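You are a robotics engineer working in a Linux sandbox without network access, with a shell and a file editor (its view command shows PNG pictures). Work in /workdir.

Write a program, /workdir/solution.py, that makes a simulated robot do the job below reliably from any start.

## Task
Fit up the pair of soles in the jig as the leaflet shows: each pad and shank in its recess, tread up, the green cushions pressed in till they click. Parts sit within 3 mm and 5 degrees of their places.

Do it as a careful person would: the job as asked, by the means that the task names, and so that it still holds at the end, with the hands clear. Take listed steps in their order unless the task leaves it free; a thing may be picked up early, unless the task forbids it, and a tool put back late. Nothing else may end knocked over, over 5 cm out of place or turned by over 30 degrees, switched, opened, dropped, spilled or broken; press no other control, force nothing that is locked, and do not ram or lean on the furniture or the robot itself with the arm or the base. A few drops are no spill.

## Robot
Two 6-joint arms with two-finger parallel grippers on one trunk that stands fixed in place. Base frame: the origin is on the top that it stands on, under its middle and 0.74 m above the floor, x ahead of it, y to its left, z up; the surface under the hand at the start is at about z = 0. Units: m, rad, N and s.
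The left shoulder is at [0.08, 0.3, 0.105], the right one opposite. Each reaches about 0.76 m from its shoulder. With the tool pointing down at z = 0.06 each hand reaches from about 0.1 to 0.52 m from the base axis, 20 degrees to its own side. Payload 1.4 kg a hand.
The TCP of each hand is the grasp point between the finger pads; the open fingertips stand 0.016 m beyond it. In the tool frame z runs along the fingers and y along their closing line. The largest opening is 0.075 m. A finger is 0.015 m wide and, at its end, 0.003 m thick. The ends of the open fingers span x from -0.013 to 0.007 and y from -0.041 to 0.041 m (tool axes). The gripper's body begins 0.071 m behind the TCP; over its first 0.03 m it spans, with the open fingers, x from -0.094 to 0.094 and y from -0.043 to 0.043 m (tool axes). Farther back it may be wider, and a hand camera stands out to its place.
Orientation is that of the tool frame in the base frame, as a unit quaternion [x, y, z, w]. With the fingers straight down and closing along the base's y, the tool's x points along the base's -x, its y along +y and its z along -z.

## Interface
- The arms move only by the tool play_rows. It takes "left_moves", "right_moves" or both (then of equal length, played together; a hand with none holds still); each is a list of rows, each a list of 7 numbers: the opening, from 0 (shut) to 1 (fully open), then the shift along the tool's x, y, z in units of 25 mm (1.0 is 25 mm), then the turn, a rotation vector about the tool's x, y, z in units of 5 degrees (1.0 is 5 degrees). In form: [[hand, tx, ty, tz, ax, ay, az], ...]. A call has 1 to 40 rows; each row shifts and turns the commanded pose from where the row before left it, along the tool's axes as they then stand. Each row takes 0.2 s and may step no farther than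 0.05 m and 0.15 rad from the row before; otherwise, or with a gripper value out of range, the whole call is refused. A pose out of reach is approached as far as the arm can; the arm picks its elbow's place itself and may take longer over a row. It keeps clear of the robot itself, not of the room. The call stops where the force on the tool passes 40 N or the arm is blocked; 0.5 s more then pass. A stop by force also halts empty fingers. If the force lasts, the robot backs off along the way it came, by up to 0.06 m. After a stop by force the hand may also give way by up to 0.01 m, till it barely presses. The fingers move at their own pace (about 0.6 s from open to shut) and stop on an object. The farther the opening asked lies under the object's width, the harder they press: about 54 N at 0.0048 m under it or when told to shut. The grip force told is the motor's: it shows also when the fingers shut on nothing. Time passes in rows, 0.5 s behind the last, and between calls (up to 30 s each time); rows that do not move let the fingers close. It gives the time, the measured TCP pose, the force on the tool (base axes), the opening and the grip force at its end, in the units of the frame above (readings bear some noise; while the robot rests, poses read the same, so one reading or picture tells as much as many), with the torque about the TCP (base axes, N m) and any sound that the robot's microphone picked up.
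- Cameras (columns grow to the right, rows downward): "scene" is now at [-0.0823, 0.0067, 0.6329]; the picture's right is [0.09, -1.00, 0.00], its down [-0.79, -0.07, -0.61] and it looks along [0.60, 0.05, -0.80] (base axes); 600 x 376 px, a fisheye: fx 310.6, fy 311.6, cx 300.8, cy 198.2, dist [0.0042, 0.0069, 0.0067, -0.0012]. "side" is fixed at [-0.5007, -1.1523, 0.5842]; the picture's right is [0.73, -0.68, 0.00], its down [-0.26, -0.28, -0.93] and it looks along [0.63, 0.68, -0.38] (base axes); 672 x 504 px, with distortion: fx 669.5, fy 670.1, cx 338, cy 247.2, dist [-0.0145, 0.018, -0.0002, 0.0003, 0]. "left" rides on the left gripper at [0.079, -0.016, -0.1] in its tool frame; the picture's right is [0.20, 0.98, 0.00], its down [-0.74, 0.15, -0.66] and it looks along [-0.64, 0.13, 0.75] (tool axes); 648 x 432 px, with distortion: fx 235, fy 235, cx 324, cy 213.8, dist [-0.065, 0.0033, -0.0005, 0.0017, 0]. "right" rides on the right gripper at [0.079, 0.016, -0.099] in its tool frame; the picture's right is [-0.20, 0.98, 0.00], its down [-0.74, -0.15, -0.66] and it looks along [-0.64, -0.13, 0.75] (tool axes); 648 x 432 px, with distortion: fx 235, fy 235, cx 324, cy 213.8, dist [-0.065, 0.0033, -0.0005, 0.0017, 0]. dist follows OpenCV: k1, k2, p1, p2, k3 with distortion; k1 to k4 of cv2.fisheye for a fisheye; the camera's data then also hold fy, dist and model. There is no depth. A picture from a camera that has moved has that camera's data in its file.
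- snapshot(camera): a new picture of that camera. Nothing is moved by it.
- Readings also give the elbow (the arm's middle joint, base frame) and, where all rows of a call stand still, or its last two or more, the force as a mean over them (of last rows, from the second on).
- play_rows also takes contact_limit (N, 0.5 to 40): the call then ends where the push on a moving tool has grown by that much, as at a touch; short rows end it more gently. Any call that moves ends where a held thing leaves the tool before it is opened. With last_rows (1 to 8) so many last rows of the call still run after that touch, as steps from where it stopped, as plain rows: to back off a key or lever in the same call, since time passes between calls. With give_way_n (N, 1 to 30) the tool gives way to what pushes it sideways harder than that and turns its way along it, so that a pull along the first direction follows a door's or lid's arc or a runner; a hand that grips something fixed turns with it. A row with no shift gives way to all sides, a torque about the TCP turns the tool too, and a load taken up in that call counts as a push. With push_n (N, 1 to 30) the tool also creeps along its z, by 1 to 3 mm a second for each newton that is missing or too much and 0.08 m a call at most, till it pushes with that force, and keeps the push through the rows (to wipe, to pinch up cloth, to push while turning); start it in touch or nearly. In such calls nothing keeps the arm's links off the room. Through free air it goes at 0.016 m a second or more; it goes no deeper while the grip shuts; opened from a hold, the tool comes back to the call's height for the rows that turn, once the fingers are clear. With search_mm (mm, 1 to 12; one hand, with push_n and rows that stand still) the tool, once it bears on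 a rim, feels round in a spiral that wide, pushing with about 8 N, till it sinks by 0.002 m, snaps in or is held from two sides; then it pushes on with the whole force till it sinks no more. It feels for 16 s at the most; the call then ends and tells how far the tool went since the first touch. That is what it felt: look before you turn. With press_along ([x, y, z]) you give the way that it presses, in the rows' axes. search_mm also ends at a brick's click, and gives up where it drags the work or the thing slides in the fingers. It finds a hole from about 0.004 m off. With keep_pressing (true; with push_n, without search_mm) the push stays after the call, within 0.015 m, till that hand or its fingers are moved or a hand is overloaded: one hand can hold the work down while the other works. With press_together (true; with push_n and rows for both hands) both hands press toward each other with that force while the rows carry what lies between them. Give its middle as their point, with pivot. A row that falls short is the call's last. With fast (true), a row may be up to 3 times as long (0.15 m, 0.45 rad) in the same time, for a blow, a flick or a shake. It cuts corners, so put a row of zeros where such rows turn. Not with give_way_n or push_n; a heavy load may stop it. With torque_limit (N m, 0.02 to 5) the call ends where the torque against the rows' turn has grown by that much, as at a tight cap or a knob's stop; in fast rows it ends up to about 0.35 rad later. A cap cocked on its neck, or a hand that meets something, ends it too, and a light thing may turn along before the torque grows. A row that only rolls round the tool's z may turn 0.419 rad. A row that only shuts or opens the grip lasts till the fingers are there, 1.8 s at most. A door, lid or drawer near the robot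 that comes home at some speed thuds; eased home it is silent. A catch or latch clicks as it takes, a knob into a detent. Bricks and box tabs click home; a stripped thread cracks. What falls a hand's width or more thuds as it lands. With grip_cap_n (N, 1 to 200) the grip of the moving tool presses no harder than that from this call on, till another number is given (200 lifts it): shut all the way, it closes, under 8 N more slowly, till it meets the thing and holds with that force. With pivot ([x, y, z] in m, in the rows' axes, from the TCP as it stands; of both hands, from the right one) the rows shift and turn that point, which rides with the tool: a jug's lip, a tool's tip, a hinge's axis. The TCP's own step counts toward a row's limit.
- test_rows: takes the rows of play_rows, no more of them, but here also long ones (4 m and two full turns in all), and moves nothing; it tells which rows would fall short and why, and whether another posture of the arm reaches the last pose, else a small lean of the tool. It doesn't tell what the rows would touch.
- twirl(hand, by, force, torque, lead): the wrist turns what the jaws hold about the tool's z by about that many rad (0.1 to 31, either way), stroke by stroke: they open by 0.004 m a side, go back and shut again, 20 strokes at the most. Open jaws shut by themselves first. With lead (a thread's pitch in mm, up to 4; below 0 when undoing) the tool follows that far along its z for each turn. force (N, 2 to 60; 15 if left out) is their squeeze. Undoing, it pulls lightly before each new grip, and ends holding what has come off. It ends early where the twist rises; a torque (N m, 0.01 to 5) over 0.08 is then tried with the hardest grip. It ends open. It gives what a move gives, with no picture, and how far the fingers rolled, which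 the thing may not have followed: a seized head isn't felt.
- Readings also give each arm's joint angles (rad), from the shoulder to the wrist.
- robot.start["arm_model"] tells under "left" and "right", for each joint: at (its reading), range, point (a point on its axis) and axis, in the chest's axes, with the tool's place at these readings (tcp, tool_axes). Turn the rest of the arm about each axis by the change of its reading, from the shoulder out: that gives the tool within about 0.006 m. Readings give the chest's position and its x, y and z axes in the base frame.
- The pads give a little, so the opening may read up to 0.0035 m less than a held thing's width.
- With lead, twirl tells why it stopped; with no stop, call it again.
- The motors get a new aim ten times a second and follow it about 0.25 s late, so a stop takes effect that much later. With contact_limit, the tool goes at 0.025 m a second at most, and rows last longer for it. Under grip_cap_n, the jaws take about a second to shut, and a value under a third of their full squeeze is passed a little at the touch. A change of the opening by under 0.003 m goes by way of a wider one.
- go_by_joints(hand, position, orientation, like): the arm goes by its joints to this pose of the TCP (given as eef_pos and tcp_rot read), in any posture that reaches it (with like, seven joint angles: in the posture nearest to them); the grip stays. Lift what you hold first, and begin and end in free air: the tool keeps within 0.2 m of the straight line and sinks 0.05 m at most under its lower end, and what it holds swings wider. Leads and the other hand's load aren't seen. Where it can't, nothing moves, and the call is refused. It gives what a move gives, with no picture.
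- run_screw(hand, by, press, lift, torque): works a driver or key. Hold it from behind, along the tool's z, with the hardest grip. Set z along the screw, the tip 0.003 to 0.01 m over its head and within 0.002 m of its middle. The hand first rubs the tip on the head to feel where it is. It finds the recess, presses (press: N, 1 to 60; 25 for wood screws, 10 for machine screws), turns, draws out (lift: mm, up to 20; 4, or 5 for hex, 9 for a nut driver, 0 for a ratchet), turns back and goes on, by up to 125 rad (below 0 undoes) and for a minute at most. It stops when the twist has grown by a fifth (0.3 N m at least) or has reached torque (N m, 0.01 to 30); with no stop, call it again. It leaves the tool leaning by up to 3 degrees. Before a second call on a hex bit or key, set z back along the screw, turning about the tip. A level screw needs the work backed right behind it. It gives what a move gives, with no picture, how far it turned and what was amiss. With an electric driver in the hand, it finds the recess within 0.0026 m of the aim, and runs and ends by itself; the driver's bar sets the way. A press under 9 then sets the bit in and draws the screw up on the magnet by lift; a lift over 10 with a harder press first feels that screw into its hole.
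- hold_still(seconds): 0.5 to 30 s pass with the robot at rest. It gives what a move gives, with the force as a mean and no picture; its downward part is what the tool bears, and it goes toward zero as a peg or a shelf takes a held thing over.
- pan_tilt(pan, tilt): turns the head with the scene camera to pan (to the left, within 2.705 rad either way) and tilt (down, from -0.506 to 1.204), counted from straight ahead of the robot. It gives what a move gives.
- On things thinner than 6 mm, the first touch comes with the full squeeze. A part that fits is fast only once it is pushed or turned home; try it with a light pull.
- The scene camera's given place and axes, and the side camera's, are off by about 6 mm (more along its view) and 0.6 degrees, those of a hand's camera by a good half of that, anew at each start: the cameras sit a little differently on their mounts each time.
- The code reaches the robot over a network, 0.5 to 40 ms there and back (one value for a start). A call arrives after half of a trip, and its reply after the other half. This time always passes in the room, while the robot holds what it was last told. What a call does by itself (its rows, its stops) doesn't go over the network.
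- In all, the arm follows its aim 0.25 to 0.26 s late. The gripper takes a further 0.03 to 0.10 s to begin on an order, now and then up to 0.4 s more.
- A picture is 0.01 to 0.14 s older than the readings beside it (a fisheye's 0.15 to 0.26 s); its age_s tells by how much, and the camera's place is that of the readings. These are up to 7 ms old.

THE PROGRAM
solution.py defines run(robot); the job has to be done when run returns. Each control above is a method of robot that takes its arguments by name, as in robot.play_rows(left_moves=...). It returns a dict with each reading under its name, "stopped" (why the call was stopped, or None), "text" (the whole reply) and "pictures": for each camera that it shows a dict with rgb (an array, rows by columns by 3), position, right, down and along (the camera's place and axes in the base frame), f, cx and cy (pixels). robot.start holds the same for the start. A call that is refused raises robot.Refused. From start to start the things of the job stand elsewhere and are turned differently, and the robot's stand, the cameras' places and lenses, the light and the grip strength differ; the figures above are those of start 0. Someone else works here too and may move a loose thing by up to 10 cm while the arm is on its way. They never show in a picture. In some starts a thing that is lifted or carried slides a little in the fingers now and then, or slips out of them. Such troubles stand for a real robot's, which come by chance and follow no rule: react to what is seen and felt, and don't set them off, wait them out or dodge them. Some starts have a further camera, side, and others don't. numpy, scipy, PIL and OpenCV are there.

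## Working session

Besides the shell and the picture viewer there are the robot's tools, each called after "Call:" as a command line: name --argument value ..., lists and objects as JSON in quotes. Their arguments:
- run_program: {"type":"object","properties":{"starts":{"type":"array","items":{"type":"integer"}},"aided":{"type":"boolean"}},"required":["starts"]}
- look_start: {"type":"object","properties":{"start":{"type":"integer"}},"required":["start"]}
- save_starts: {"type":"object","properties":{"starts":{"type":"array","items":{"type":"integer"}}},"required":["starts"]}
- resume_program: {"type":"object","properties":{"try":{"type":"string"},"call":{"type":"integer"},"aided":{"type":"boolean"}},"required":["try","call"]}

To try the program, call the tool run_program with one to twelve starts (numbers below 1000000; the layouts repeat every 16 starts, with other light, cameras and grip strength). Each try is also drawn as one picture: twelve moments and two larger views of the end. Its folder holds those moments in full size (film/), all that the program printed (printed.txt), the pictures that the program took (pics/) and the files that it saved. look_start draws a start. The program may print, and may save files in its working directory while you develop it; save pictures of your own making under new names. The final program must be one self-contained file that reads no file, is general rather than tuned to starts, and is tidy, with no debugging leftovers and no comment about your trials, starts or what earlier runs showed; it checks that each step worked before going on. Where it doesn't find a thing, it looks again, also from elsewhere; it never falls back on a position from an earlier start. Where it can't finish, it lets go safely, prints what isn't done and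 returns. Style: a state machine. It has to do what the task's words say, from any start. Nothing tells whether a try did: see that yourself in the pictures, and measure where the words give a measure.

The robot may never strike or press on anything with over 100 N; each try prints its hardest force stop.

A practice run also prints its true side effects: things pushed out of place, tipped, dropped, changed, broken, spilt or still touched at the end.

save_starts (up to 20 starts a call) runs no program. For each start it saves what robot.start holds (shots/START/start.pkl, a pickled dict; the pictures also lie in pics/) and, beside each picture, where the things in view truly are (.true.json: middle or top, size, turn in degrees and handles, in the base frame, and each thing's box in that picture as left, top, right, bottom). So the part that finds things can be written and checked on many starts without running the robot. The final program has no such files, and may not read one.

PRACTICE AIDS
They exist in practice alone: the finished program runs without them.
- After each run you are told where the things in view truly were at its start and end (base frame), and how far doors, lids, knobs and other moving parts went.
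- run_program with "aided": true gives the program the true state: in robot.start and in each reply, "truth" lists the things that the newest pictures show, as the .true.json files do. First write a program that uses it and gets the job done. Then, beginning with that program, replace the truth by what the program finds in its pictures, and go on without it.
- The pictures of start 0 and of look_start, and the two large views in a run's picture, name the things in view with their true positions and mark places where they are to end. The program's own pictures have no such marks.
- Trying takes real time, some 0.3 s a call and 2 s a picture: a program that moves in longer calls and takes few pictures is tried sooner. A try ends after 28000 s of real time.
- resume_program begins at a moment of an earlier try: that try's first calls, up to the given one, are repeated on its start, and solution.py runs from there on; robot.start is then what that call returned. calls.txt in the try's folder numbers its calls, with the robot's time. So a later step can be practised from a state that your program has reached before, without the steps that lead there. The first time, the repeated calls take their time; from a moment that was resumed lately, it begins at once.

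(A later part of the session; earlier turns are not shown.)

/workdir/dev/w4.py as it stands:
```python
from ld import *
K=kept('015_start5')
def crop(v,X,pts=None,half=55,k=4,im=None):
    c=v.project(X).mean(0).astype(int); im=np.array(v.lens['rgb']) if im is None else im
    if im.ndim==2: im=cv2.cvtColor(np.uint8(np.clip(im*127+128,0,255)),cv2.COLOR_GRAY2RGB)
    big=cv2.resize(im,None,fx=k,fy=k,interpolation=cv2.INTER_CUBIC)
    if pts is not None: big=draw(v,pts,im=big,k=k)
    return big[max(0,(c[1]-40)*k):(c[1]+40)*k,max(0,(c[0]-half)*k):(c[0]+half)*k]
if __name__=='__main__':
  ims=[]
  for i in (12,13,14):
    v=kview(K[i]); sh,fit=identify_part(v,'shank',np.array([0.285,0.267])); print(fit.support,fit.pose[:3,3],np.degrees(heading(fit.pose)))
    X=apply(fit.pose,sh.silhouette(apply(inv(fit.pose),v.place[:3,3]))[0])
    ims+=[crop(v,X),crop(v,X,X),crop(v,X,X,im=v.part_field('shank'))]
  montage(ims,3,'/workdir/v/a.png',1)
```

```bash
cd /workdir/src; cat p5_job.py; cat d0_head.py; cat e7.py; cat e2.py
```

```text
# ----------------------------------------------------------------------------------------------------- the job

TABLE = Grid((-0.01, -0.95), (0.76, 0.85), 0.003)
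ON_SOLE = ("white", "yellow")
NEARLY_ON_PLANE = (0.005, 0.005, 0.001, 0.002, 0.002, 0.02)


class Job:
    def __init__(self, robot):
        self.robot, self.room = robot, Room()
        self.arms = {hand: Arm(robot, hand, self.room) for hand in SIDE}
        self.head_seat = np.eye(4)
        self.loose, self.seated = [], {}
        self.thing = self.arm = self.grasp = self.target = self.held = None

    # Looking.

    def head_view(self, pan):
        self.robot.pan_tilt(pan=float(pan), tilt=0.98)
        self.robot.hold_still(seconds=0.5)
        view = View(self.robot.snapshot(camera="scene")["pictures"]["scene"])
        view.place = view.place @ self.head_seat
        keep(None, view)  #DEV
        return view

    def hide_arms(self, view):
        cube = 0.035 * np.array(list(itertools.product((-1, 1), repeat=3)))
        for arm in self.arms.values():
            foot = apply(arm.foot(), BASE[arm.hand]) * [1, 1, 0]
            joints = np.vstack([foot + 0.035 * UP, apply(arm.foot(), np.array(links(arm.hand, arm.q)[:4]))])
            for a, b in zip(joints, joints[1:]):
                view.hide(np.vstack([a + cube, b + cube]), 2)
            view.hide(arm.points(arm.tool), 4)
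            view.hide(foot + at_height(box((0.038, 0.102)), 0.01), 1)

    def park(self):
        for arm in self.arms.values():
            arm.rest(1.9)

    def spot_things(self, views):
        """The loose things in the head camera's views."""
        things = []
        for view in views:
            self.hide_arms(view)
            for kind, xy in spot_parts(view, TABLE):
                if abs(xy[1] - self.room.jig[1, 3]) < 0.66 and all(norm(xy - t.xy) > 0.025 for t in things):
                    things.append(Thing(kind, flat(*xy)))
        for mirror in (1, -1):
            if ("midsole", mirror) not in self.seated:
                score, T = max((spot_midsole(view, mirror) for view in views), key=lambda pair: pair[0])
                if score > 0.5:
                    things.append(Thing("midsole", T, SHAPES["midsole", mirror]))
        log("things", [(t.kind, *t.xy.round(3).tolist()) for t in things])  #DEV
        return things

    def prepare(self):
        self.park()
        views = [self.head_view(pan) for pan in (0.55, 0.0, -0.55)]
        score, self.room.jig = spot_jig(views[1], Grid((0.1, -0.6), (0.64, 0.6), 0.006))
        self.room.leaflet = spot_leaflet(views[1], self.room.jig)
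        seen_at = self.room.jig
        calibration = Calibration(self.arms, self.room)
        for arm in self.arms.values():
            arm.rest(0.3)
            calibration.calibrate(arm)
            arm.rest(1.9)
        view = views[1]
        fit = Fit(view, view.rgb[..., 0], seen_at, pocket_edges(), (4, 3, 2, 2), (0.01, 0.01, 0.006, 0.003, 0.003, 0.03), 4)
        self.head_seat = inv(view.place) @ self.room.jig @ inv(fit.pose) @ view.place
        log("head", fit.support, (gap(np.eye(4), self.head_seat) * 1e3).round(1))  #DEV
        for view in views:
            view.place = view.place @ self.head_seat
        self.room.leaflet = spot_leaflet(views[1], self.room.jig)
        self.loose = self.spot_things(views)

    def relief(self):
        others = [t for t in self.loose + list(self.seated.values()) if t is not self.thing]
        return Relief(self.room, self.arms, others)

    def use(self, arm):
        """Makes an arm the working one, with the other out of its way."""
        for other in self.arms.values():
            if other is not arm and other.q[0] * SIDE[other.hand] < 0.8:
                other.rest()
        self.arm = arm

    def refit(self, view, thing, reaches, freedom=ON_PLANE):
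        if thing.kind == "midsole":
            return fit_midsole(view, thing.shape.mirror, thing.pose, reaches, freedom)
        return fit_part(view, thing.shape, thing.pose, reaches, freedom)

    def recognise(self, view, thing):
        """Finds a thing near where it is thought to lie, and notes its shape and pose; tells whether it was there."""
        if thing.shape is not None:
            fit = self.refit(view, thing, (8, 6, 4, 2, 2))
            log("   refit", thing.kind, round(fit.support, 2), round(fit.seen, 2), (gap(thing.pose, fit.pose) * 1e3).round(1))  #DEV
            if fit.support > 0.65 and fit.seen > 0.4:
                thing.pose = fit.pose
                return True
        if thing.kind == "midsole":
            score, T = spot_midsole(view, thing.shape.mirror)
            fit = fit_midsole(view, thing.shape.mirror, T, (8, 6, 4, 2, 2), ON_PLANE)
            fits = [(thing.shape, fit)]
        else:
            spots = [xy for kind, xy in spot_parts(view, Grid(thing.xy - 0.16, thing.xy + 0.16, 0.0015))
                     if kind == thing.kind or {COLOUR[kind], COLOUR[thing.kind]} == set(DARK)]
            others = [t for t in self.loose if t is not thing]
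            spots = [xy for xy in spots if all(norm(xy - t.xy) > min(0.025, norm(xy - thing.xy)) for t in others)]
            spots.sort(key=lambda xy: norm(xy - thing.xy))
            fits = (identify_part(view, thing.kind, xy) for xy in spots[:3])
        for shape, fit in fits:
            log("   found", shape.name, round(fit.support, 2), round(fit.seen, 2), fit.pose[:3, 3], np.degrees(heading(fit.pose)).round(1))  #DEV
            if fit.support > 0.6 and fit.seen > 0.5:
                thing.shape, thing.pose = shape if thing.kind in HANDED else thing.shape or shape, fit.pose
                return True
        return False

    def place_of(self, shape):
        base = self.room.jig if shape.kind == "midsole" else self.seated["midsole", shape.mirror].pose
        return base @ shape.seat

    # The states.

    def find(self):
        thing = self.thing
        arm, q = viewpoint(self.arms, np.array([*thing.xy, thing.top]), 0.14 if thing.kind == "midsole" else 0.075)
        self.use(arm)
        arm.opening = 1.0
        arm.travel(q)
        view = arm.look()
        if not self.recognise(view, thing):
            raise Setback(f"no {thing.kind} where it was seen")
        for other in self.loose:
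            if other.shape is None and norm(other.xy - thing.xy) < 0.12:
                self.recognise(view, other)
        return "plan"

    def plan(self):
        thing = self.thing
        if thing.kind not in HANDED:
            free = [SHAPES[thing.kind, m] for m in (1, -1) if (thing.kind, m) not in self.seated]
            thing.shape = min(free, key=lambda shape: norm(self.place_of(shape)[:2, 3] - thing.xy))
        place = self.place_of(thing.shape)
        if thing.kind == "cushion":
            thing.pose = flat(*thing.xy, 0, heading(place))
        self.grasp, self.target = plan_move(self.arms, thing, place, self.relief())
        self.final = self.target is place
        log("plan", thing.shape.name, self.grasp and (self.grasp.arm.hand, np.degrees(self.grasp.tilt).round(), self.final, self.target[:2, 3]))  #DEV
        return "fetch" if self.grasp is None else "pick"

    def pick(self):
        thing, grasp, arm = self.thing, self.grasp, self.grasp.arm
        self.use(arm)
        arm.opening = grasp.opening / FULL_OPENING
        planned = thing.pose
        above = arm.solve(hover(planned @ grasp.tool, 0.035))
        arm.travel(arm.lifted(above, TRAVEL_HEIGHT))
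        arm.follow(arm.leg(arm.q, above, 0.0))
        if not self.recognise(arm.look(), thing):
            return "find"
        moved = gap(planned, thing.pose)
        if norm(moved[:3]) > 0.012 or norm(moved[3:]) > 0.1:
            return "plan"
        T = thing.pose @ grasp.tool
        arm.follow(arm.line(hover(T, 0.015)) + [arm.solve(hover(T, d)) for d in (0.008, 0.003, 0.001)])
        arm.settle(T, across=0.002, turn=0.015)
        arm.grip(0.0)
        log("   width %.1f of %.1f" % (arm.width * 1e3, grasp.width * 1e3), (gap(T, arm.tool) * 1e3).round(1))  #DEV
        if abs(arm.width - grasp.width + 0.0015) > 0.005:
            raise Setback(f"the {thing.kind} is not in the fingers")
        self.held = inv(arm.tool) @ thing.pose
        arm.load = apply(self.held, thing.shape.hull())
        arm.glide(hover(arm.tool, 0.03))
        thing.pose = arm.tool @ self.held
        fit = self.refit(arm.look(), thing, (7, 5, 3, 2, 2))
        log("   gripped", round(fit.support, 2), round(fit.seen, 2), (gap(thing.pose, fit.pose) * 1e3).round(1), (gap(inv(grasp.tool), inv(arm.tool) @ fit.pose) * 1e3).round(1))  #DEV
        self.held = inv(arm.tool) @ fit.pose
        return "place" if self.final else "set_down"

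    def carry_to(self, T):
        arm = self.arm
        above = arm.solve(T @ inv(self.held))
        arm.travel(arm.lifted(above, TRAVEL_HEIGHT))
        arm.follow(arm.leg(arm.q, above, 0.0))

    def let_go(self, extra=0.008):
        arm = self.arm
        arm.grip(arm.width + extra)
        arm.load, self.held = np.zeros((0, 3)), None
        arm.glide(hover(arm.tool, 0.03))

    def set_down(self):
        arm, thing = self.arm, self.thing
        self.carry_to(raised(self.target, 0.02))
        arm.glide(raised(self.target, -0.002) @ inv(self.held), 0.008)
        T = arm.tool @ self.held
        thing.pose = flat(*T[:2, 3], 0, heading(T))
        self.let_go(0.016)
        return "find"



    def sight(self):
        """Looks at the held item and its place in one picture, and notes where both are."""
        arm, shape = self.arm, self.thing.shape
        view, T = arm.look(), arm.tool @ self.held
        if shape.kind == "midsole":
            fit = fit_midsole(view, shape.mirror, T, (5, 3, 2, 2), ON_PLANE)
        else:
            fit = fit_part(view, shape, T, (5, 3, 2, 2), ON_PLANE, True)
        log("   held", round(fit.support, 2), round(fit.seen, 2), (gap(T, fit.pose) * 1e3).round(1))  #DEV
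        if fit.support > 0.5:
            self.held = inv(arm.tool) @ fit.pose
        view.hide(apply(arm.tool @ self.held, shape.hull()), 4)
        base = self.fit_base(view, shape, self.target @ inv(shape.seat))
        log("   base", round(base.support, 2), round(base.seen, 2), (gap(self.target, base.pose @ shape.seat) * 1e3).round(1))  #DEV
        if base.support > 0.5:
            self.target = base.pose @ shape.seat
        miss = gap(self.target, arm.tool @ self.held)
        log("   MISS", (miss * 1e3).round(1))  #DEV
        return miss

    def fit_base(self, view, shape, T):
        """The fit of what an item goes into: the jig or a midsole."""
        for other in self.seated.values():
            if other.kind != "midsole" or shape.kind == "midsole":
                view.hide(apply(other.pose, other.shape.hull()), 3)
        if shape.kind == "midsole":
            return Fit(view, view.rgb[..., 0], T, pocket_edges(), (6, 4, 2, 2), NEARLY_ON_PLANE, 4)
        empty = [kind for kind in PARTS if (kind, shape.mirror) not in self.seated]
        return fit_midsole(view, shape.mirror, T, (6, 4, 2, 2), NEARLY_ON_PLANE, empty)
import pickle, time as _time
KEPT = []; STEPS = []; TAG = [""]; CLOCK = [0.0]; TRUTH = {}
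np.set_printoptions(precision=4, suppress=True, linewidth=200)
def log(*a):
    with open("log.txt", "a") as f: print("[%6.1f]" % CLOCK[0], *a, file=f)
def keep(arm, view):
    d = dict(tag=TAG[0], lens={k: v for k, v in view.lens.items() if k != "rgb"}, png=cv2.imencode(".png", np.asarray(view.lens["rgb"]))[1], place=view.place, clock=CLOCK[0])
    if arm is not None: d.update(hand=arm.hand, u=arm.u, side=arm.side, aim=arm.aim, model=arm.model, width=arm.width, tool=arm.tool)
    d["truth"] = TRUTH.get("last")
    with open("kept.pkl", "ab") as f: pickle.dump(d, f)
    KEPT.append(1); log("   pic", len(KEPT) - 1, TAG[0])
def note(arm, reply):
    CLOCK[0] = reply["clock"]
    extra = [l for l in reply["text"].split("\n") if l.strip() and not l.startswith(("clock", "left_", "right_", "chest", "head")) and "joints allow" not in l]
    if reply["stopped"] or extra: log("!!", reply["stopped"], extra)
import io, os
CALLS = [0]
class Counting:
    def __init__(self, robot): self._r = robot; self.start = robot.start; self.Refused = robot.Refused
    def __getattr__(self, name):
        f = getattr(self._r, name)
        def g(**kw):
            CALLS[0] += 1
            r = f(**kw)
            if "clock" in r: CLOCK[0] = r["clock"]
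            if "truth" in r: TRUTH["last"] = r["truth"]
            return r
        return g
def _cls(name): return globals()[name]
class _P(pickle.Pickler):
    def persistent_id(self, o):
        if isinstance(o, Counting): return ("robot",)
        if isinstance(o, Shape): return ("shape", o.kind, o.mirror)
        if isinstance(o, type) and globals().get(o.__name__) is o: return ("class", o.__name__)
        if isinstance(o, dict) and "pictures" in o: return ("reply", {k: v for k, v in o.items() if k != "pictures"})
    def reducer_override(self, o):
        if not isinstance(o, type) and globals().get(type(o).__name__) is type(o): return (object.__new__, (type(o),), o.__dict__)
        return NotImplemented
class _U(pickle.Unpickler):
    def persistent_load(self, p):
        return self.robot if p[0] == "robot" else SHAPES[p[1], p[2]] if p[0] == "shape" else p[1] if p[0] == "reply" else globals()[p[1]]
def checkpoint(job, state):
    os.makedirs("ck", exist_ok=True)
    with open("ck/%d.pkl" % CALLS[0], "wb") as f: _P(f, 4).dump((job, state))
    log("CK", CALLS[0], state, job.thing and (job.thing.shape.name if job.thing.shape else job.thing.kind))
def restore(robot, run, call):
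    with open("/workdir/runs/%s/ck/%d.pkl" % (run, call), "rb") as f:
        u = _U(f); u.robot = robot; CALLS[0] = call
        return u.load()
def record(x):
    with open("moves.pkl", "ab") as f: pickle.dump(x, f)
def tru(kind, xy):
    T = [t for t in TRUTH.get("last", []) if kind.split()[-1] in t["name"]]
    if not T: return None
    t = min(T, key=lambda t: norm(np.array(t["centre"][:2]) - xy)); return t["centre"], t["yaw"], t["tilt"], t["foot_top_z"]
def insert(self, lead, error):
    arm, shape = self.arm, self.thing.shape
    target = self.target @ error
    ahead = target[:3, :3] @ rz(lead)[:, 0]
    def q(tilt, forward, depth, side=0, twist=0, push=0, press=0):
        T = target @ shape.leaning(lead, tilt * LEAN, forward / 1e3, depth / 1e3, side / 1e3, np.radians(twist)) @ inv(self.held)
        return arm.pushing(T, push * ahead - press * UP)
    b = -BACK_OFF * 1e3
    corner = np.array([*shape.outline.points[np.argmax(shape.outline.points @ rz(lead)[:2, 0])], 0])
    def where(): return ((apply(inv(target) @ arm.tool @ self.held, corner) - corner) @ rz(lead) * 1e3).round(1)
    out = []
    arm.follow([q(t, b, -13) for t in (0.25, 0.5, 0.75, 0.9, 1, 1)] + [q(1, b, d) for d in (-11, -9, -7, -5)])
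    out.append(where())
    if norm(where()[:2] - [b, 0]) > 2:
        arm.settle(target @ shape.leaning(lead, LEAN, -BACK_OFF, -0.005) @ inv(self.held), across=0.0015, height=0.0025, turn=0.015, tries=3)
        out.append(where())
    arm.follow([q(1, b, d) for d in (-3, -1, 1, 3, 4)] + [q(1, b, 4, press=f) for f in (0.7, 1.5)])
    out.append(where())
    base = q(1, b, 4, press=1.5)
    J = jacobian(lambda d: apply(arm.tool_at(base + d) @ self.held, corner), 6)[1]
    swing = np.zeros(6); swing[3:5] = np.linalg.lstsq(J[:2, 3:5], ahead[:2], rcond=None)[0]
    aims = arm.aims_along([base + swing * d for d in (0.003, 0.006, 0.009, 0.013, 0.017, 0.02)])
    arm.play([np.where(swing != 0, a, arm.aim) for a in aims])
    out.append(where())
    arm.follow([q(t, 0.5, 4, 0, 0, 2.5, 2) for t in (1, 0.9, 0.8, 0.7, 0.6, 0.5, 0.4, 0.3, 0.2, 0.1, 0)])
    out.append(where())
    arm.follow([q(0, 0.5, 4, 0, w, 2, 3) for w in (1, 2, 0, -2, -2, 0)] + [q(0, 0, 4, 0, 0, 0, 3)])
    return " ".join("(%.1f %.1f %.1f)" % tuple(o) for o in out)
def base_only(self):
    arm, shape = self.arm, self.thing.shape
    view = arm.look(); view.hide(apply(arm.tool @ self.held, shape.hull()), 4)
    base = self.fit_base(view, shape, self.target @ inv(shape.seat))
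    if base.support > 0.5: self.target = base.pose @ shape.seat
    return base.support, gap(self.target, arm.tool @ self.held)
def place(self):
    arm, thing, shape = self.arm, self.thing, self.thing.shape
    rng = np.random.default_rng(len(self.seated))
    self.carry_to(raised(self.target, 0.018))
    leads = []
    for a in np.radians(np.arange(0, 360, 15)):
        T = shape.leaning(a, LEAN, -BACK_OFF, 0.004) @ inv(self.held)
        tips = min(apply(T, finger_corners(arm.width, s)[0])[:, 2].min() for s in (-1, 1))
        if tips > 0.0035 and arm.solve(self.target @ T) is not None and arm.solve(raised(self.target @ T, 0.012)) is not None and arm.solve(self.target @ flat(*(0.006 * rz(a)[:2, 0])) @ T) is not None: leads.append(a)
    leads.sort(key=lambda a: -round(shape.leeway(a), 4)); leads = [a for a in leads if shape.leeway(a) > 0.6 * shape.leeway(leads[0])]
    pick = []
    for a in leads:
        if all(abs(wrap(a - b)) > 0.7 for b in pick): pick.append(a)
    for k in range(5):
        s, miss = base_only(self)
        lead = pick[k % min(3, len(pick))]; a = rng.uniform(0, 6.28); size = 0.0 if k == 0 else 1.0
        err = np.array([1.2 * np.cos(a), 1.2 * np.sin(a), rng.choice([-1.0, 1.0])]) * size
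        e0 = insert(self, lead, flat(err[0] / 1e3, err[1] / 1e3, 0, np.radians(err[2])))
        s, miss = base_only(self)
        log("TRIAL", shape.name, round(np.degrees(lead)), round(shape.leeway(lead) * 1e3, 1), err.round(1), e0, "->", round(s, 2), (miss * 1e3).round(1), tru(thing.kind, self.target[:2, 3])[2:])
        if k < 4: arm.glide(raised(self.target, 0.018) @ inv(self.held), 0.005)
    thing.pose = self.target
    self.let_go(); self.loose.remove(thing); self.seated[shape.kind, shape.mirror] = thing
    arm.look(); log("AFTER", tru(thing.kind, self.target[:2, 3]))
    TAG[0] = "views"; T0 = raised(arm.tool, 0.02)
    for a in (0.9, -0.9):
        qq = arm.solve(self.target @ flat(0, 0, 0, a) @ inv(self.target) @ T0)
        if qq is not None: arm.travel(qq); arm.look()
    return "next"
Job.place = place
def run(robot):
    robot = Counting(robot)
    job, state = restore(robot, *RESUME)
    for a in job.arms.values(): a.friction = np.array([0.0065, 0.007, 0.017, 0.014, 0.014, 0.015])
    for xy in [(0.286, 0.268), (0.294, 0.395), (0.481, 0.432), (0.367, 0.243), (0.404, -0.423), (0.429, -0.519)]:
        job.thing = min(job.loose, key=lambda t: norm(t.xy - xy)); state = "find"
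        try:
            while state not in ("next", "fetch"):
                checkpoint(job, state); TAG[0] = state
                state = getattr(job, state)()
        except Setback as e:
            log("SETBACK", e)
            if job.held is not None: job.let_go()
def place(self):
    arm, thing, shape = self.arm, self.thing, self.thing.shape
    depth = JIG_TOP - POCKET_FLOOR if shape.kind == "midsole" else RECESS_DEPTH
    at = lambda h, x=0, y=0: raised(self.target, h) @ flat(x, y) @ inv(self.held)
    self.carry_to(raised(self.target, depth + 0.012))
    self.sight()
    if shape.kind == "midsole":
        arm.follow([arm.solve(at(depth + h)) for h in (0.008, 0.004, 0.001, -0.002)])
        arm.grip(arm.width + 0.003)
        path = [(0, 0), (3.5, 0), (0, 0), (-3.5, 0), (0, 0), (0, 5), (0, 10), (3, 9), (-3, 9), (0, 5), (0, 0), (0, -5), (0, -10), (3, -9), (-3, -9), (0, -5), (0, 0), (3.5, 0), (0,0), (-3.5, 0), (0, 0)]
        arm.follow([arm.solve(at(0.003, x/1e3, y/1e3)) for x, y in path for _ in range(2)])
    else:
      for attempt in range(8):
        arm.follow([arm.solve(at(depth + h)) for h in (0.005, 0.003, 0.002)])
        arm.settle(at(depth + 0.002), across=0.0006, height=0.0015, turn=0.01, tries=3)
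        before = gap(self.target, arm.tool @ self.held)
        arm.follow([arm.solve(at(depth + h)) for h in (0.0005, -0.001, -0.003, -0.005)])
        pred = gap(self.target, arm.tool @ self.held)
        miss = self.sight()
        log("PECK", shape.name, (before * 1e3).round(1), (pred * 1e3).round(1), (miss * 1e3).round(1), arm.reply[arm.hand + "_ft_force"])
        if miss[2] < 0.5 * depth: break
    thing.pose = flat(*self.target[:2, 3], (self.place_of(shape))[2, 3], heading(self.target))
    self.let_go()
    self.loose.remove(thing); 
    view = arm.look()
    if shape.kind == "midsole":
        fit = fit_midsole(view, shape.mirror, thing.pose, (8, 5, 3, 2, 2), IN_SPACE)
        thing.pose = flat(*fit.pose[:2, 3], POCKET_FLOOR, heading(fit.pose))
    else:
        fit = fit_part(view, shape, thing.pose, (5, 3, 2, 2), ON_PLANE, ON_SOLE)
    view.hide(apply(fit.pose, shape.hull()), 4)
    base = self.fit_base(view, shape, self.target @ inv(shape.seat))
    self.seated[shape.kind, shape.mirror] = thing
    log("AFTER", round(fit.support, 2), round(fit.seen, 2), (gap(base.pose @ shape.seat, fit.pose) * 1e3).round(1))
    return "next"
Job.place = place
def nxt(self):
    todo = [t for t in self.loose if not getattr(t, "skip", 0)]
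    if not todo: return None
    self.thing = min(todo, key=lambda t: (("midsole",) + PARTS).index(t.kind)); self.thing.fails = 0
    return "find"
Job.next = nxt
def run(robot):
    robot = Counting(robot)
    if RESUME: job, state = restore(robot, *RESUME); state = "plan" if state == "pick" else state
    else: job = Job(robot); job.prepare(); state = "next"
    while state:
        checkpoint(job, state); TAG[0] = state
        try:
            if state == "fetch": job.thing.skip = 1; state = "next"
            state = getattr(job, state)()
        except Setback as e:
            log("SETBACK", e); job.thing.fails += 1
            if job.held is not None:
                T = job.arm.tool @ job.held; job.thing.pose = flat(*T[:2, 3], 0, heading(T))
                job.held = None; job.arm.load = np.zeros((0, 3))
            state = "find"
            if job.thing.fails > 2:
                if job.thing.kind == "midsole": return
                job.thing.skip = 1; state = "next"
        if len(job.seated) >= 9: break
```

```bash
cd /workdir; cat build.sh; ls; ls dev; ls runs; cat dev/ld.py; cat dev/w9.py; cat dev/lay.py; cat dev/sh.py
```

```text
#!/bin/bash
# usage: build.sh TAIL [run call]   |   build.sh final
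cd /workdir/src
if [ "$1" = final ]; then cat p[0-9]*.py | grep -v '#DEV' > ../solution.py
else cat p[0-9]*.py d0_head.py "$1" > ../solution.py
  if [ -n "$2" ]; then echo "RESUME = ('$2', $3)" >> ../solution.py; else echo "RESUME = None" >> ../solution.py; fi
fi
python -c "compile(open('/workdir/solution.py').read(),'s','exec')" && wc -l ../solution.py
build.sh
dev
pics
runs
shots
solution.py
src
src_bak1
start0
v
b1.py
b2.py
b3.py
b4.py
b5.py
b6.py
b7.py
b8.py
b9.py
cal5.pkl
cam.py
drv.py
edge.py
ex1.py
ex2.py
kfit.py
kin.py
lay.py
ld.py
m0.pkl
m1.pkl
m2.pkl
parts.pkl
sh.py
t_f2.py
t_f3.py
t_fr.py
t_kin.py
util.py
v0.pkl
w1.py
w2.py
w3.py
w4.py
w5.py
w6.py
w7.py
w8.py
w9.py
x0.pkl
x0.py
x1.py
x2.py
x3.py
x4.py
x5.py
x6.py
x7.py
y1.py
y10.py
y11.py
y12.py
y2.py
y3.py
y4.py
y5.py
y6.py
y7.py
y8.py
y9.py
z1.py
z2.py
z3.py
002_start0
003_start0
004_start0
005_start1
005_start12
005_start4
005_start6
006_start1
006_start13
006_start5
007_start1
008_start1
009_start1
010_start1
011_start1
012_start5
013_start5
014_start5
015_start5
016_start5
017_start5
018_start5
019_start5
020_start5
import glob,pickle,sys,time
from util import *
for _f in sorted(glob.glob('/workdir/src/p[0-9]*.py')): exec(compile(open(_f).read(),_f,'exec'),globals())
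from lay import truth
def draw(view,X,col=(255,0,255),im=None,k=1):
    im=np.array(view.lens['rgb']) if im is None else im
    for u,v in view.project(X): cv2.circle(im,(int((u+.5)*k*16-8),int((v+.5)*k*16-8)),10,col,-1,shift=4)
    return im
def tpose(t): return flat(t['centre'][0],t['centre'][1],t['foot_top_z'][0],np.radians(t['yaw']))
exec(open('/workdir/src/d0_head.py').read()); keep=lambda *a:None
def kept(run):
    out=[]
    with open(f'/workdir/runs/{run}/kept.pkl','rb') as f:
        while True:
            try: out.append(pickle.load(f))
            except EOFError: return out
def kview(d,margin=4):
    v=View(dict(d['lens'],rgb=cv2.imdecode(d['png'],1)),d['place'])
    if 'tool' in d: v.hide_hand(d['tool'],d['width'],margin)
    return v
log=lambda *a:print(*a)

def moves(run):
    out=[]
    with open(glob.glob(f'/workdir/runs/{run}*/moves.pkl')[0],'rb') as f:
        while True:
            try: out.append(pickle.load(f))
            except EOFError: return out
def ck(run,call):
    import glob
    return restore(None,glob.glob(f'/workdir/runs/{run}*')[0].split('/')[-1],call)
from w4 import *
import os
ims=[]
for run in ('019','020'):
    K=kept(run+'_start5'); cks=sorted(int(f[:-4]) for f in os.listdir(f'../runs/{run}_start5/ck'))
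    L=open(f'../runs/{run}_start5/log.txt').read().split('\n'); cur=None; 
    for n,l in enumerate(L):
        w=l[9:].split()
        if w[:1]==['CK'] and w[2]=='place': cur=ck(run,int(w[1]))[0]
        if w[:1]==['pic'] and (w[2]=='views' or 'AFTER' in L[n+1]):
            job=cur; shape=job.thing.shape; v=kview(K[int(w[1])]); v2=kview(K[int(w[1])])
            v2.hide(apply(job.target,shape.hull()),6); base=job.fit_base(v2,shape,job.target@inv(shape.seat))
            seat=base.pose@shape.seat; m,cov=misfit(v,shape,seat)
            print(run,shape.name,w[1],round(base.support,2),round(m*1e3,1),round(cov.mean(),2),L[n+1][9:] if 'AFTER' in L[n+1] else '')
            X=apply(seat,shape.silhouette(apply(inv(seat),v.place[:3,3]),RECESS_DEPTH)[0]); ims.append(crop(v,X,X,half=60,k=2))
montage(ims,6,'/workdir/v/a.png',1)
import json,glob,numpy as np
def truth(s):
    d={}
    for f in glob.glob(f'/workdir/shots/{s}/pics/*.true.json'):
        for t in json.load(open(f))['things']:
            d[json.dumps([t['name'],t['centre']])]=t
    return sorted(d.values(),key=lambda t:t['name'])
if __name__=='__main__':
    for s in range(16):
        T=truth(s); out=[]
        for t in T:
            x,y,_=t['centre']; n=''.join(w[0] for w in t['name'].split())
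            if n in('l',) or 'pad' in t['name'] or 'sole' in t['name'] or 'shank' in t['name'] or 'cushion' in t['name']:
                r=min(np.hypot(x-.06,y-.3),np.hypot(x-.06,y+.3))
                out.append(f"{n}({x:.2f},{y:.2f},{t['yaw']:.0f})"+(f"*{r:.2f}" if (r>0.5 or r<0.17) and n!='l' else ''))
        print(s,len(out),' '.join(out))
from ld import *
import glob
run=glob.glob(f'/workdir/runs/{sys.argv[1]}*')[0].split('/')[-1]
K=kept(run); idx=[int(a) for a in sys.argv[2:]]
montage([kview(K[k]).lens['rgb'] for k in idx],2 if len(idx)<=4 else 3,'/workdir/v/a.png',1.2 if len(idx)<=4 else 0.9,labels=idx)
```

```bash
cd /workdir; cat runs/020_start5/log.txt | head -120; ls runs/020_start5; cat runs/020_start5/calls.txt | tail -5
```

```text
[   0.0] CK 113 find shank
[ 257.7]    pic 0 find
[ 257.7]    found left shank 0.96 1.0 [0.2836 0.267  0.    ] 80.8
[ 257.7]    found right inner pad 0.96 1.0 [0.365  0.2427 0.    ] 8.9
[ 257.7] CK 115 plan left shank
[ 257.7] plan right shank ('left', np.float64(0.0), False, array([0.32, 0.14]))
[ 257.7] CK 115 pick right shank
[ 263.1]    pic 1 pick
[ 263.1]    refit shank 0.92 1.0 [  0.1  -1.2   0.   -0.   -0.  -12. ]
[ 264.8]    settle [ 0.6  0.2  0.9  5.8  3.2 -1.8]
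[ 265.6]    settle [ 1.2 -0.1  0.4  2.   0.1 -0.4]
[ 266.5]    width 25.2 of 25.3 [-1.2 -0.4 -0.3  3.2  0.7 -1.3]
[ 268.1]    pic 2 pick
[ 268.1]    gripped 0.8 0.68 [-0.5 -0.1 -0.  -0.   0.  11.3] [ 0.   1.  -0.3 -0.8 -3.2 10. ]
[ 268.1] CK 123 set_down right shank
[ 279.2] CK 129 find right shank
[ 284.9]    pic 3 find
[ 284.9]    refit shank 0.95 1.0 [-1.  -0.6  0.  -0.   0.   2.3]
[ 284.9] CK 132 plan right shank
[ 284.9] plan right shank ('left', np.float64(0.0), True, array([ 0.3577, -0.009 ]))
[ 284.9] CK 132 pick right shank
[ 291.5]    pic 4 pick
[ 291.5]    refit shank 0.9 1.0 [ 0.8  0.   0.   0.  -0.  -0. ]
[ 293.1]    settle [ 0.8  0.3  0.4  5.2  0.6 -0.3]
[ 294.1]    width 24.8 of 25.3 [ 0.4 -1.1  0.2  0.2  1.3  4. ]
[ 295.6]    pic 5 pick
[ 295.6]    gripped 0.87 0.57 [  1.3  -0.6   0.    0.    0.  -19.4] [  0.2  -0.2   0.2   1.3   0.2 -15.4]
[ 295.6] CK 139 place right shank
[ 301.8]    pic 6 place
[ 313.2]    pic 7 place
[ 313.2] TRIAL right shank 135 3.9 [-0.  0. -0.] (-5.3 -0.5 7.5) (-5.0 -0.4 -1.6) (-2.1 0.5 -2.4) (3.3 0.1 0.1) -> 0.94 [-0.4 -0.7  1.2  6.4 11.2 -5.6] (1, [0.03, 0.041])
[ 314.7]    pic 8 place
[ 326.2]    pic 9 place
[ 326.2] TRIAL right shank 135 3.9 [ 0.5 -1.1 -1. ] (-5.1 -0.7 7.5) (-6.4 -0.7 0.0) (-0.7 0.7 -1.3) (4.3 -0.7 1.7) -> 0.93 [ -0.1  -0.8   1.2  12.3   9.7 -22.1] (1, [0.03, 0.041])
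[ 327.7]    pic 10 place
[ 339.1]    pic 11 place
[ 339.1] TRIAL right shank 135 3.9 [ 1.   0.7 -1. ] (-4.8 -1.2 6.9) (-4.4 -1.5 0.2) (-2.4 -1.0 -0.3) (3.3 0.4 1.5) -> 0.94 [ -0.3  -0.9   1.2   6.1  14.1 -16.9] (1, [0.03, 0.041])
[ 340.6]    pic 12 place
[ 352.1]    pic 13 place
[ 352.1] TRIAL right shank 135 3.9 [-0.2 -1.2  1. ] (-6.4 -1.0 6.1) (-5.6 -1.3 0.0) (-0.6 -0.7 -1.1) (3.1 -1.2 1.3) -> 0.94 [-0.3 -0.7  1.2  9.2 13.5 17.7] (1, [0.03, 0.041])
[ 353.6]    pic 14 place
[ 365.0]    pic 15 place
[ 365.0] TRIAL right shank 135 3.9 [0.5 1.1 1. ] (-6.6 -1.2 5.1) (-6.2 -0.9 0.1) (-1.6 0.3 -1.2) (-0.9 0.3 1.4) -> 0.94 [-0.2 -0.4  1.3  6.5 14.3 15.2] (1, [0.03, 0.041])
[ 367.6]    pic 16 place
[ 367.6] AFTER ([0.358, -0.007, 0.035], -89.0, 0, [0.03, 0.04])
[ 370.9]    pic 17 views
[ 370.9] CK 186 find cushion
[ 376.2]    pic 18 find
[ 376.2]    found left cushion 0.92 1.0 [0.2915 0.3939 0.    ] 1.8
[ 376.2] CK 188 plan left cushion
[ 376.2] plan right cushion ('left', np.float64(0.0), True, array([ 0.3106, -0.013 ]))
[ 376.2] CK 188 pick right cushion
[ 380.1]    pic 19 pick
[ 380.1]    refit cushion 0.86 1.0 [-0.9  0.8  0.  -0.  -0.  -0. ]
[ 381.7]    settle [-1.9 -0.7  0.9  0.8  3.8 -2.6]
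[ 382.5]    settle [ 0.   0.   0.1  6.  -4.6  3.7]
[ 383.4]    width 28.4 of 30.0 [ -0.3  -0.2   0.2  -6.3  -5.6 -10.7]
[ 385.0]    pic 20 pick
[ 385.0]    gripped 0.76 0.62 [ 0.6  0.3 -0.   0.   0.  -0. ] [  0.5  -0.2   0.2  -5.6  -6.3 -10.7]
[ 385.0] CK 196 place right cushion
[ 391.5]    pic 21 place
[ 403.0]    pic 22 place
[ 403.0] TRIAL right cushion 135 2.7 [ 0.  0. -0.] (-6.5 -1.2 8.0) (-6.4 -0.2 -1.3) (-5.0 0.2 -2.1) (-0.1 -0.6 -0.2) -> 0.94 [ 0.3  0.4  1.4 15.7  6.5  0.1] (1, [0.031, 0.042])
[ 404.5]    pic 23 place
[ 407.2]    settle [-0.6 -2.7 -1.1  4.5  0.9  3.3]
[ 408.1]    settle [-0.5 -1.9 -1.2  0.4  3.  -1.1]
[ 408.9]    settle [-0.5 -0.9  0.8 -1.8 -2.2 -0.6]
[ 417.7]    pic 24 place
[ 417.7] TRIAL right cushion 285 2.6 [ 0.4 -1.1 -1. ] (-4.8 2.4 7.9) (-5.3 0.7 9.8) (-5.2 2.1 -0.1) (3.4 1.4 -0.1) (3.6 0.8 0.8) -> 0.93 [  0.3   1.6   1.6   4.4  -2.3 -40.9] (0, [0.031, 0.041])
[ 419.1]    pic 25 place
[ 430.8]    pic 26 place
[ 430.8] TRIAL right cushion 135 2.7 [-1.  -0.6 -1. ] (-6.6 -1.8 7.0) (-6.5 -1.7 -0.9) (-5.1 -1.6 -1.3) (0.9 -1.6 0.5) -> 0.95 [  0.7   0.6   1.5  20.9   9.  -11.4] (1, [0.031, 0.042])
[ 432.2]    pic 27 place
[ 434.9]    settle [-1.  -2.5 -1.8  3.1  0.2  4.1]
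[ 435.6]    settle [-1.  -2.3 -2.3  3.  -0.3  1.1]
[ 436.4]    settle [-0.3 -1.7 -0.4 -1.  -0.9 -1. ]
[ 437.1]    settle [ 2.1  0.9  1.4 -2.7 -1.9 -1. ]
[ 445.9]    pic 28 place
[ 445.9] TRIAL right cushion 285 2.6 [-1.1  0.5 -1. ] (-4.4 2.1 7.2) (-8.2 -0.3 10.4) (-4.0 2.5 -0.1) (4.3 2.8 -0.0) (5.0 1.3 1.1) -> 0.95 [  0.4   1.6   1.5  -2.5  -3.4 -30.6] (0, [0.031, 0.041])
[ 447.4]    pic 29 place
[ 450.1]    settle [ 1.  -2.2 -1.4  2.  -7.2 -2.5]
[ 450.9]    settle [ 0.6 -2.5 -1.  -2.9 -4.  -4.9]
[ 451.7]    settle [-0.5 -1.7  0.1 -2.9 -4.2  2.5]
[ 452.4]    settle [ 0.8  1.1  0.2 -0.   0.6 10.4]
[ 461.3]    pic 30 place
[ 461.3] TRIAL right cushion 135 2.7 [-1.2  0.2 -1. ] (-6.7 -2.3 7.6) (-4.6 0.3 9.2) (-8.4 -1.5 -0.5) (-5.8 -1.3 -1.5) (4.1 -1.7 0.2) -> 0.95 [  0.7   0.7   1.2  17.1   6.4 -14.4] (1, [0.031, 0.041])
[ 463.9]    pic 31 place
[ 463.9] AFTER ([0.31, -0.013, 0.036], 75.0, 0, [0.031, 0.041])
[ 467.2]    pic 32 views
[ 472.6]    pic 33 views
[ 472.6] CK 253 find heel pad
[ 477.3]    pic 34 find
[ 477.3]    found left heel pad 0.89 1.0 [0.4782 0.4327 0.    ] 84.6
[ 477.3] CK 255 plan left heel pad
[ 477.3] plan right heel pad ('left', np.float64(0.0), True, array([ 0.2644, -0.013 ]))
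[ 477.3] CK 255 pick right heel pad
[ 481.1]    pic 35 pick
[ 481.1]    refit heel pad 0.92 1.0 [ 0.4 -0.6 -0.  -0.   0.  -4.3]
[ 482.7]    settle [-2.  -2.  -0.2 -4.9  1.  -0.6]
[ 483.5]    settle [  1.4  -0.1  -0.8   4.  -12.    3.6]
[ 484.2]    settle [ 0.1  0.5 -0.9  8.7 -5.5  3.6]
[ 485.0]    settle [-0.9 -0.3  0.3  4.1 -2.2 -0.6]
[ 486.4]    width 35.1 of 36.4 [ 0.9  0.7 -1.9  2.5 -0.6  2.7]
[ 488.0]    pic 36 pick
[ 488.0]    gripped 0.88 0.66 [ 0.1  0.3 -0.  -0.   0.  -0.7] [ 1.  -0.4 -1.9  2.5  0.6  1.9]
[ 488.0] CK 265 place right heel pad
[ 500.0]    pic 37 place
[ 502.7]    settle [-0.8 -2.7 -1.5  0.4  2.1  2.1]
[ 503.4]    settle [-0.5 -2.6 -1.6  0.9  0.1  2.3]
[ 504.2]    settle [-0.9 -0.4 -0.9  2.3 -0.2 -4.1]
[ 513.0]    pic 38 place
[ 513.0] TRIAL right heel pad 270 4.7 [ 0. -0.  0.] (-5.1 2.7 7.5) (-5.1 0.3 8.1) (-4.8 3.2 -1.1) (-1.5 3.5 -2.2) (3.4 1.8 1.7) -> 0.96 [  0.5  -0.5   0.1 -11.4   6.1   4.2] (1, [0.03, 0.042])
[ 514.5]    pic 39 place
[ 517.1]    settle [-0.7 -3.3 -2.2 -1.7 -1.1  4. ]
[ 517.9]    settle [-0.3 -3.1 -2.  -1.  -2.3 -0.2]
[ 518.6]    settle [ 1.3 -2.4 -0.8 -2.7 -3.1 -1.3]
[ 519.4]    settle [ 0.6 -1.   1.  -5.4 -4.  -1.3]
[ 528.2]    pic 40 place
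[ 528.2] TRIAL right heel pad 315 4.7 [ 1.2 -0.2  1. ] (-3.2 1.9 6.8) (-5.6 1.3 10.2) (-4.0 2.3 0.5) (-1.8 2.0 -0.4) (2.6 0.6 2.1) -> 0.95 [ 0.8 -0.3 -0.1 -4.6  5.6 18. ] (0, [0.03, 0.041])
[ 529.6]    pic 41 place
calls.txt
ck
film
film.png
kept.pkl
log.txt
moves.pkl
pics
printed.txt
solution.py
536 909.1 s play_rows
537 910.6 s play_rows
538 910.7 s snapshot
539 914.0 s play_rows
540 914.0 s snapshot
```

```bash
cd /workdir/dev; python lay.py; cat util.py | head -60; cat ../runs/020_start5/printed.txt | tail -20
```

```text
0 15 hc(0.53,0.29,-132) hc(0.32,-0.54,5) hp(0.18,-0.33,-90)*0.12 hp(0.41,0.35,-52) l(0.66,-0.23,-90) lip(0.59,-0.51,-89)*0.57 lm(0.39,-0.37,-97) lop(0.54,0.03,100)*0.55 ltp(0.43,-0.59,-52) rip(0.23,0.12,170) rm(0.37,0.14,-177) rop(0.33,-0.61,-73) rtp(0.12,0.18,68)*0.13 s(0.52,0.16,130) s(0.27,-0.68,-118)
1 15 hc(0.53,0.41,5) hc(0.24,-0.31,19) hp(0.17,-0.21,118)*0.14 hp(0.38,0.35,100) l(0.64,0.00,-91) lip(0.49,-0.31,67) lm(0.35,-0.21,-91) lop(0.53,0.34,-135) ltp(0.15,-0.08,-63) rip(0.15,0.26,-119)*0.10 rm(0.37,0.22,-88) rop(0.27,-0.39,-106) rtp(0.13,0.06,14) s(0.43,0.55,-90) s(0.34,-0.45,67)
2 15 hc(0.37,0.23,-96) hc(0.17,-0.47,-111) hp(0.65,-0.41,-106)*0.60 hp(0.10,0.02,129) l(0.64,-0.08,-86) lip(0.54,-0.44,135) lm(0.35,-0.26,86) lop(0.56,0.19,-48)*0.51 ltp(0.37,-0.39,-40) rip(0.36,0.34,-44) rm(0.37,0.12,-88) rop(0.30,-0.50,-72) rtp(0.26,0.38,40) s(0.10,0.17,-149)*0.13 s(0.43,-0.48,30)
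3 14 hc(0.31,0.44,-169) hc(0.52,-0.09,29)*0.51 hp(0.43,-0.36,-14) hp(0.26,0.53,132) lip(0.40,-0.26,134) lm(0.23,-0.05,-86) lop(0.68,0.46,83)*0.64 ltp(0.53,-0.22,142) rip(0.49,0.41,57) rm(0.28,0.31,-93) rop(0.26,-0.17,-132) rtp(0.38,0.60,-113) s(0.22,0.65,151) s(0.41,-0.05,-61)
4 15 hc(0.14,-0.15,-82) hc(0.26,-0.62,-165) hp(0.41,-0.64,137) hp(0.43,0.04,10) l(0.66,-0.15,-88) lip(0.65,-0.66,28)*0.69 lm(0.16,-0.47,99) lop(0.47,0.21,-57) ltp(0.28,-0.80,87)*0.55 rip(0.30,0.22,-168) rm(0.37,-0.08,-88) rop(0.15,-0.62,-77) rtp(0.35,0.12,175) s(0.59,0.15,-47)*0.56 s(0.38,-0.77,-48)*0.57
5 15 hc(0.29,0.40,78) hc(0.36,-0.35,-47) hp(0.25,-0.37,-45) hp(0.48,0.43,84) l(0.66,-0.11,-91) lip(0.53,-0.42,44) lm(0.37,-0.26,-92) lop(0.44,0.27,62) ltp(0.43,-0.52,-23) rip(0.37,0.24,9) rm(0.37,0.12,-88) rop(0.40,-0.42,-93) rtp(0.17,0.25,-113)*0.12 s(0.29,0.27,80) s(0.20,-0.45,75)
6 15 hc(0.58,0.12,-87)*0.55 hc(0.54,-0.53,-173)*0.53 hp(0.63,-0.67,-129)*0.68 hp(0.36,0.08,-110) l(0.66,-0.25,-89) lip(0.36,-0.59,-173) lm(0.16,-0.48,89) lop(0.28,0.18,-79) ltp(0.10,-0.62,-85) rip(0.28,0.04,164) rm(0.41,-0.08,84) rop(0.20,-0.58,-111) rtp(0.21,-0.07,-59) s(0.47,0.05,-114) s(0.39,-0.45,177)
7 15 hc(0.44,0.08,116) hc(0.21,-0.64,86) hp(0.17,-0.53,-26) hp(0.11,0.01,-79) l(0.66,-0.28,-89) lip(0.47,-0.64,88)*0.53 lm(0.39,-0.48,-87) lop(0.20,0.07,152) ltp(0.31,-0.80,-52)*0.55 rip(0.35,0.16,109) rm(0.38,-0.08,-91) rop(0.29,-0.71,-115) rtp(0.58,0.06,79)*0.57 s(0.51,0.04,97)*0.52 s(0.32,-0.60,-169)
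8 15 hc(0.55,0.33,-103) hc(0.54,-0.34,-118) hp(0.41,-0.37,-158) hp(0.55,0.42,68)*0.50 l(0.65,0.02,-90) lip(0.31,-0.29,-133) lm(0.33,-0.15,95) lop(0.41,0.45,-89) ltp(0.46,-0.27,138) rip(0.29,0.46,-27) rm(0.38,0.27,-87) rop(0.20,-0.38,-101)*0.16 rtp(0.13,0.22,98)*0.11 s(0.31,0.37,124) s(0.55,-0.26,102)
9 14 hc(0.39,0.15,-116) hc(0.38,-0.61,-168) hp(0.43,-0.68,30)*0.53 hp(0.10,0.14,96)*0.16 lip(0.17,-0.56,-108) lm(0.39,-0.50,-99) lop(0.29,0.22,-63) ltp(0.55,-0.74,22)*0.66 rip(0.59,0.08,57)*0.57 rm(0.40,-0.04,-73) rop(0.26,-0.63,-115) rtp(0.11,-0.02,91) s(0.22,0.15,-131) s(0.28,-0.71,45)
10 15 hc(0.18,0.23,47)*0.14 hc(0.11,-0.43,-105)*0.14 hp(0.29,-0.40,148) hp(0.53,0.38,-112) l(0.66,-0.19,-91) lip(0.50,-0.41,-5) lm(0.41,-0.27,79) lop(0.14,0.13,63) ltp(0.38,-0.56,99) rip(0.37,0.29,-7) rm(0.37,0.13,-85) rop(0.19,-0.35,-123)*0.14 rtp(0.64,0.18,-73)*0.59 s(0.27,0.28,-55) s(0.40,-0.42,100)
11 15 hc(0.26,0.40,-22) hc(0.61,-0.28,161)*0.55 hp(0.43,-0.42,175) hp(0.36,0.47,-98) l(0.64,-0.01,-88) lip(0.31,-0.28,-21) lm(0.35,-0.16,-91) lop(0.60,0.27,126)*0.54 ltp(0.33,-0.45,139) rip(0.19,0.27,-69)*0.14 rm(0.38,0.26,-86) rop(0.34,-0.36,-83) rtp(0.49,0.45,-157) s(0.35,0.38,-97) s(0.09,-0.16,0)*0.14
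12 14 hc(0.38,0.23,18) hc(0.55,-0.59,8)*0.57 hp(0.45,-0.79,-164)*0.63 hp(0.40,0.07,-10) lip(0.42,-0.59,39) lm(0.37,-0.47,-90) lop(0.54,0.07,-137)*0.53 ltp(0.22,-0.75,19) rip(0.22,0.15,133) rm(0.29,-0.06,-85) rop(0.16,-0.58,-117) rtp(0.22,0.06,144) s(0.38,0.17,57) s(0.64,-0.71,-64)*0.71
13 15 hc(0.48,0.32,23) hc(0.46,-0.47,-174) hp(0.36,-0.52,-17) hp(0.30,0.30,66) l(0.65,-0.04,-91) lip(0.62,-0.41,98)*0.57 lm(0.34,-0.28,-102) lop(0.46,0.23,-44) ltp(0.36,-0.43,-10) rip(0.12,0.19,-105)*0.12 rm(0.37,0.12,-88) rop(0.21,-0.48,-112) rtp(0.37,0.45,114) s(0.62,0.24,-61)*0.56 s(0.26,-0.40,-168)
14 14 hc(0.36,0.20,-93) hc(0.29,-0.55,-115) hp(0.40,-0.66,-107) hp(0.16,0.17,36)*0.16 lip(0.51,-0.65,148)*0.57 lm(0.35,-0.38,-86) lop(0.63,0.18,-46)*0.58 ltp(0.58,-0.48,44)*0.56 rip(0.18,-0.02,-145) rm(0.37,0.02,-88) rop(0.40,-0.57,-110) rtp(0.41,0.33,-83) s(0.44,0.21,146) s(0.39,-0.49,-62)
15 14 hc(0.36,0.21,177) hc(0.29,-0.49,-53) hp(0.39,-0.39,-36) hp(0.18,0.31,163)*0.12 lip(0.60,-0.35,-98)*0.54 lm(0.35,-0.28,-93) lop(0.57,0.26,-41)*0.51 ltp(0.30,-0.39,-70) rip(0.46,0.24,99) rm(0.37,0.12,-88) rop(0.22,-0.41,-102) rtp(0.28,0.29,-33) s(0.42,0.46,155) s(0.54,-0.57,47)*0.55
import numpy as np, cv2, pickle
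from PIL import Image
np.set_printoptions(precision=4,suppress=True,linewidth=220)
def montage(ims, cols, path, scale=1.0, labels=None):
    ims=[cv2.resize(np.ascontiguousarray(i),None,fx=scale,fy=scale,interpolation=cv2.INTER_AREA if scale<1 else cv2.INTER_CUBIC) for i in ims]
    h=max(i.shape[0] for i in ims); w=max(i.shape[1] for i in ims); rows=(len(ims)+cols-1)//cols
    W=np.zeros((rows*h,cols*w,3),np.uint8)
    for k,i in enumerate(ims):
        if i.ndim==2: i=np.dstack([i]*3)
        i=i.copy()
        if labels is not None: cv2.putText(i,str(labels[k]),(3,14),0,0.5,(255,255,0),1)
        W[(k//cols)*h:(k//cols)*h+i.shape[0],(k%cols)*w:(k%cols)*w+i.shape[1]]=i
    Image.fromarray(W).save(path)
def scatter(x,y,size=(300,300),title='',line=False):
    im=np.full((size[1],size[0],3),255,np.uint8); x=np.asarray(x,float); y=np.asarray(y,float)
    x0,x1,y0,y1=x.min(),x.max()+1e-9,y.min(),y.max()+1e-9
    P=lambda a,b:(int(10+(a-x0)/(x1-x0)*(size[0]-20)),int(size[1]-10-(b-y0)/(y1-y0)*(size[1]-40)))
    cv2.line(im,P(x0,0),P(x1,0),(200,200,200)); cv2.line(im,P(0,y0),P(0,y1),(200,200,200))
    for a,b in zip(x,y): cv2.circle(im,P(a,b),2,(0,0,200),-1)
    cv2.putText(im,'%s x %.2f..%.2f y %.2f..%.2f'%(title,x0,x1,y0,y1),(3,14),0,0.4,(0,0,0)); return im
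```

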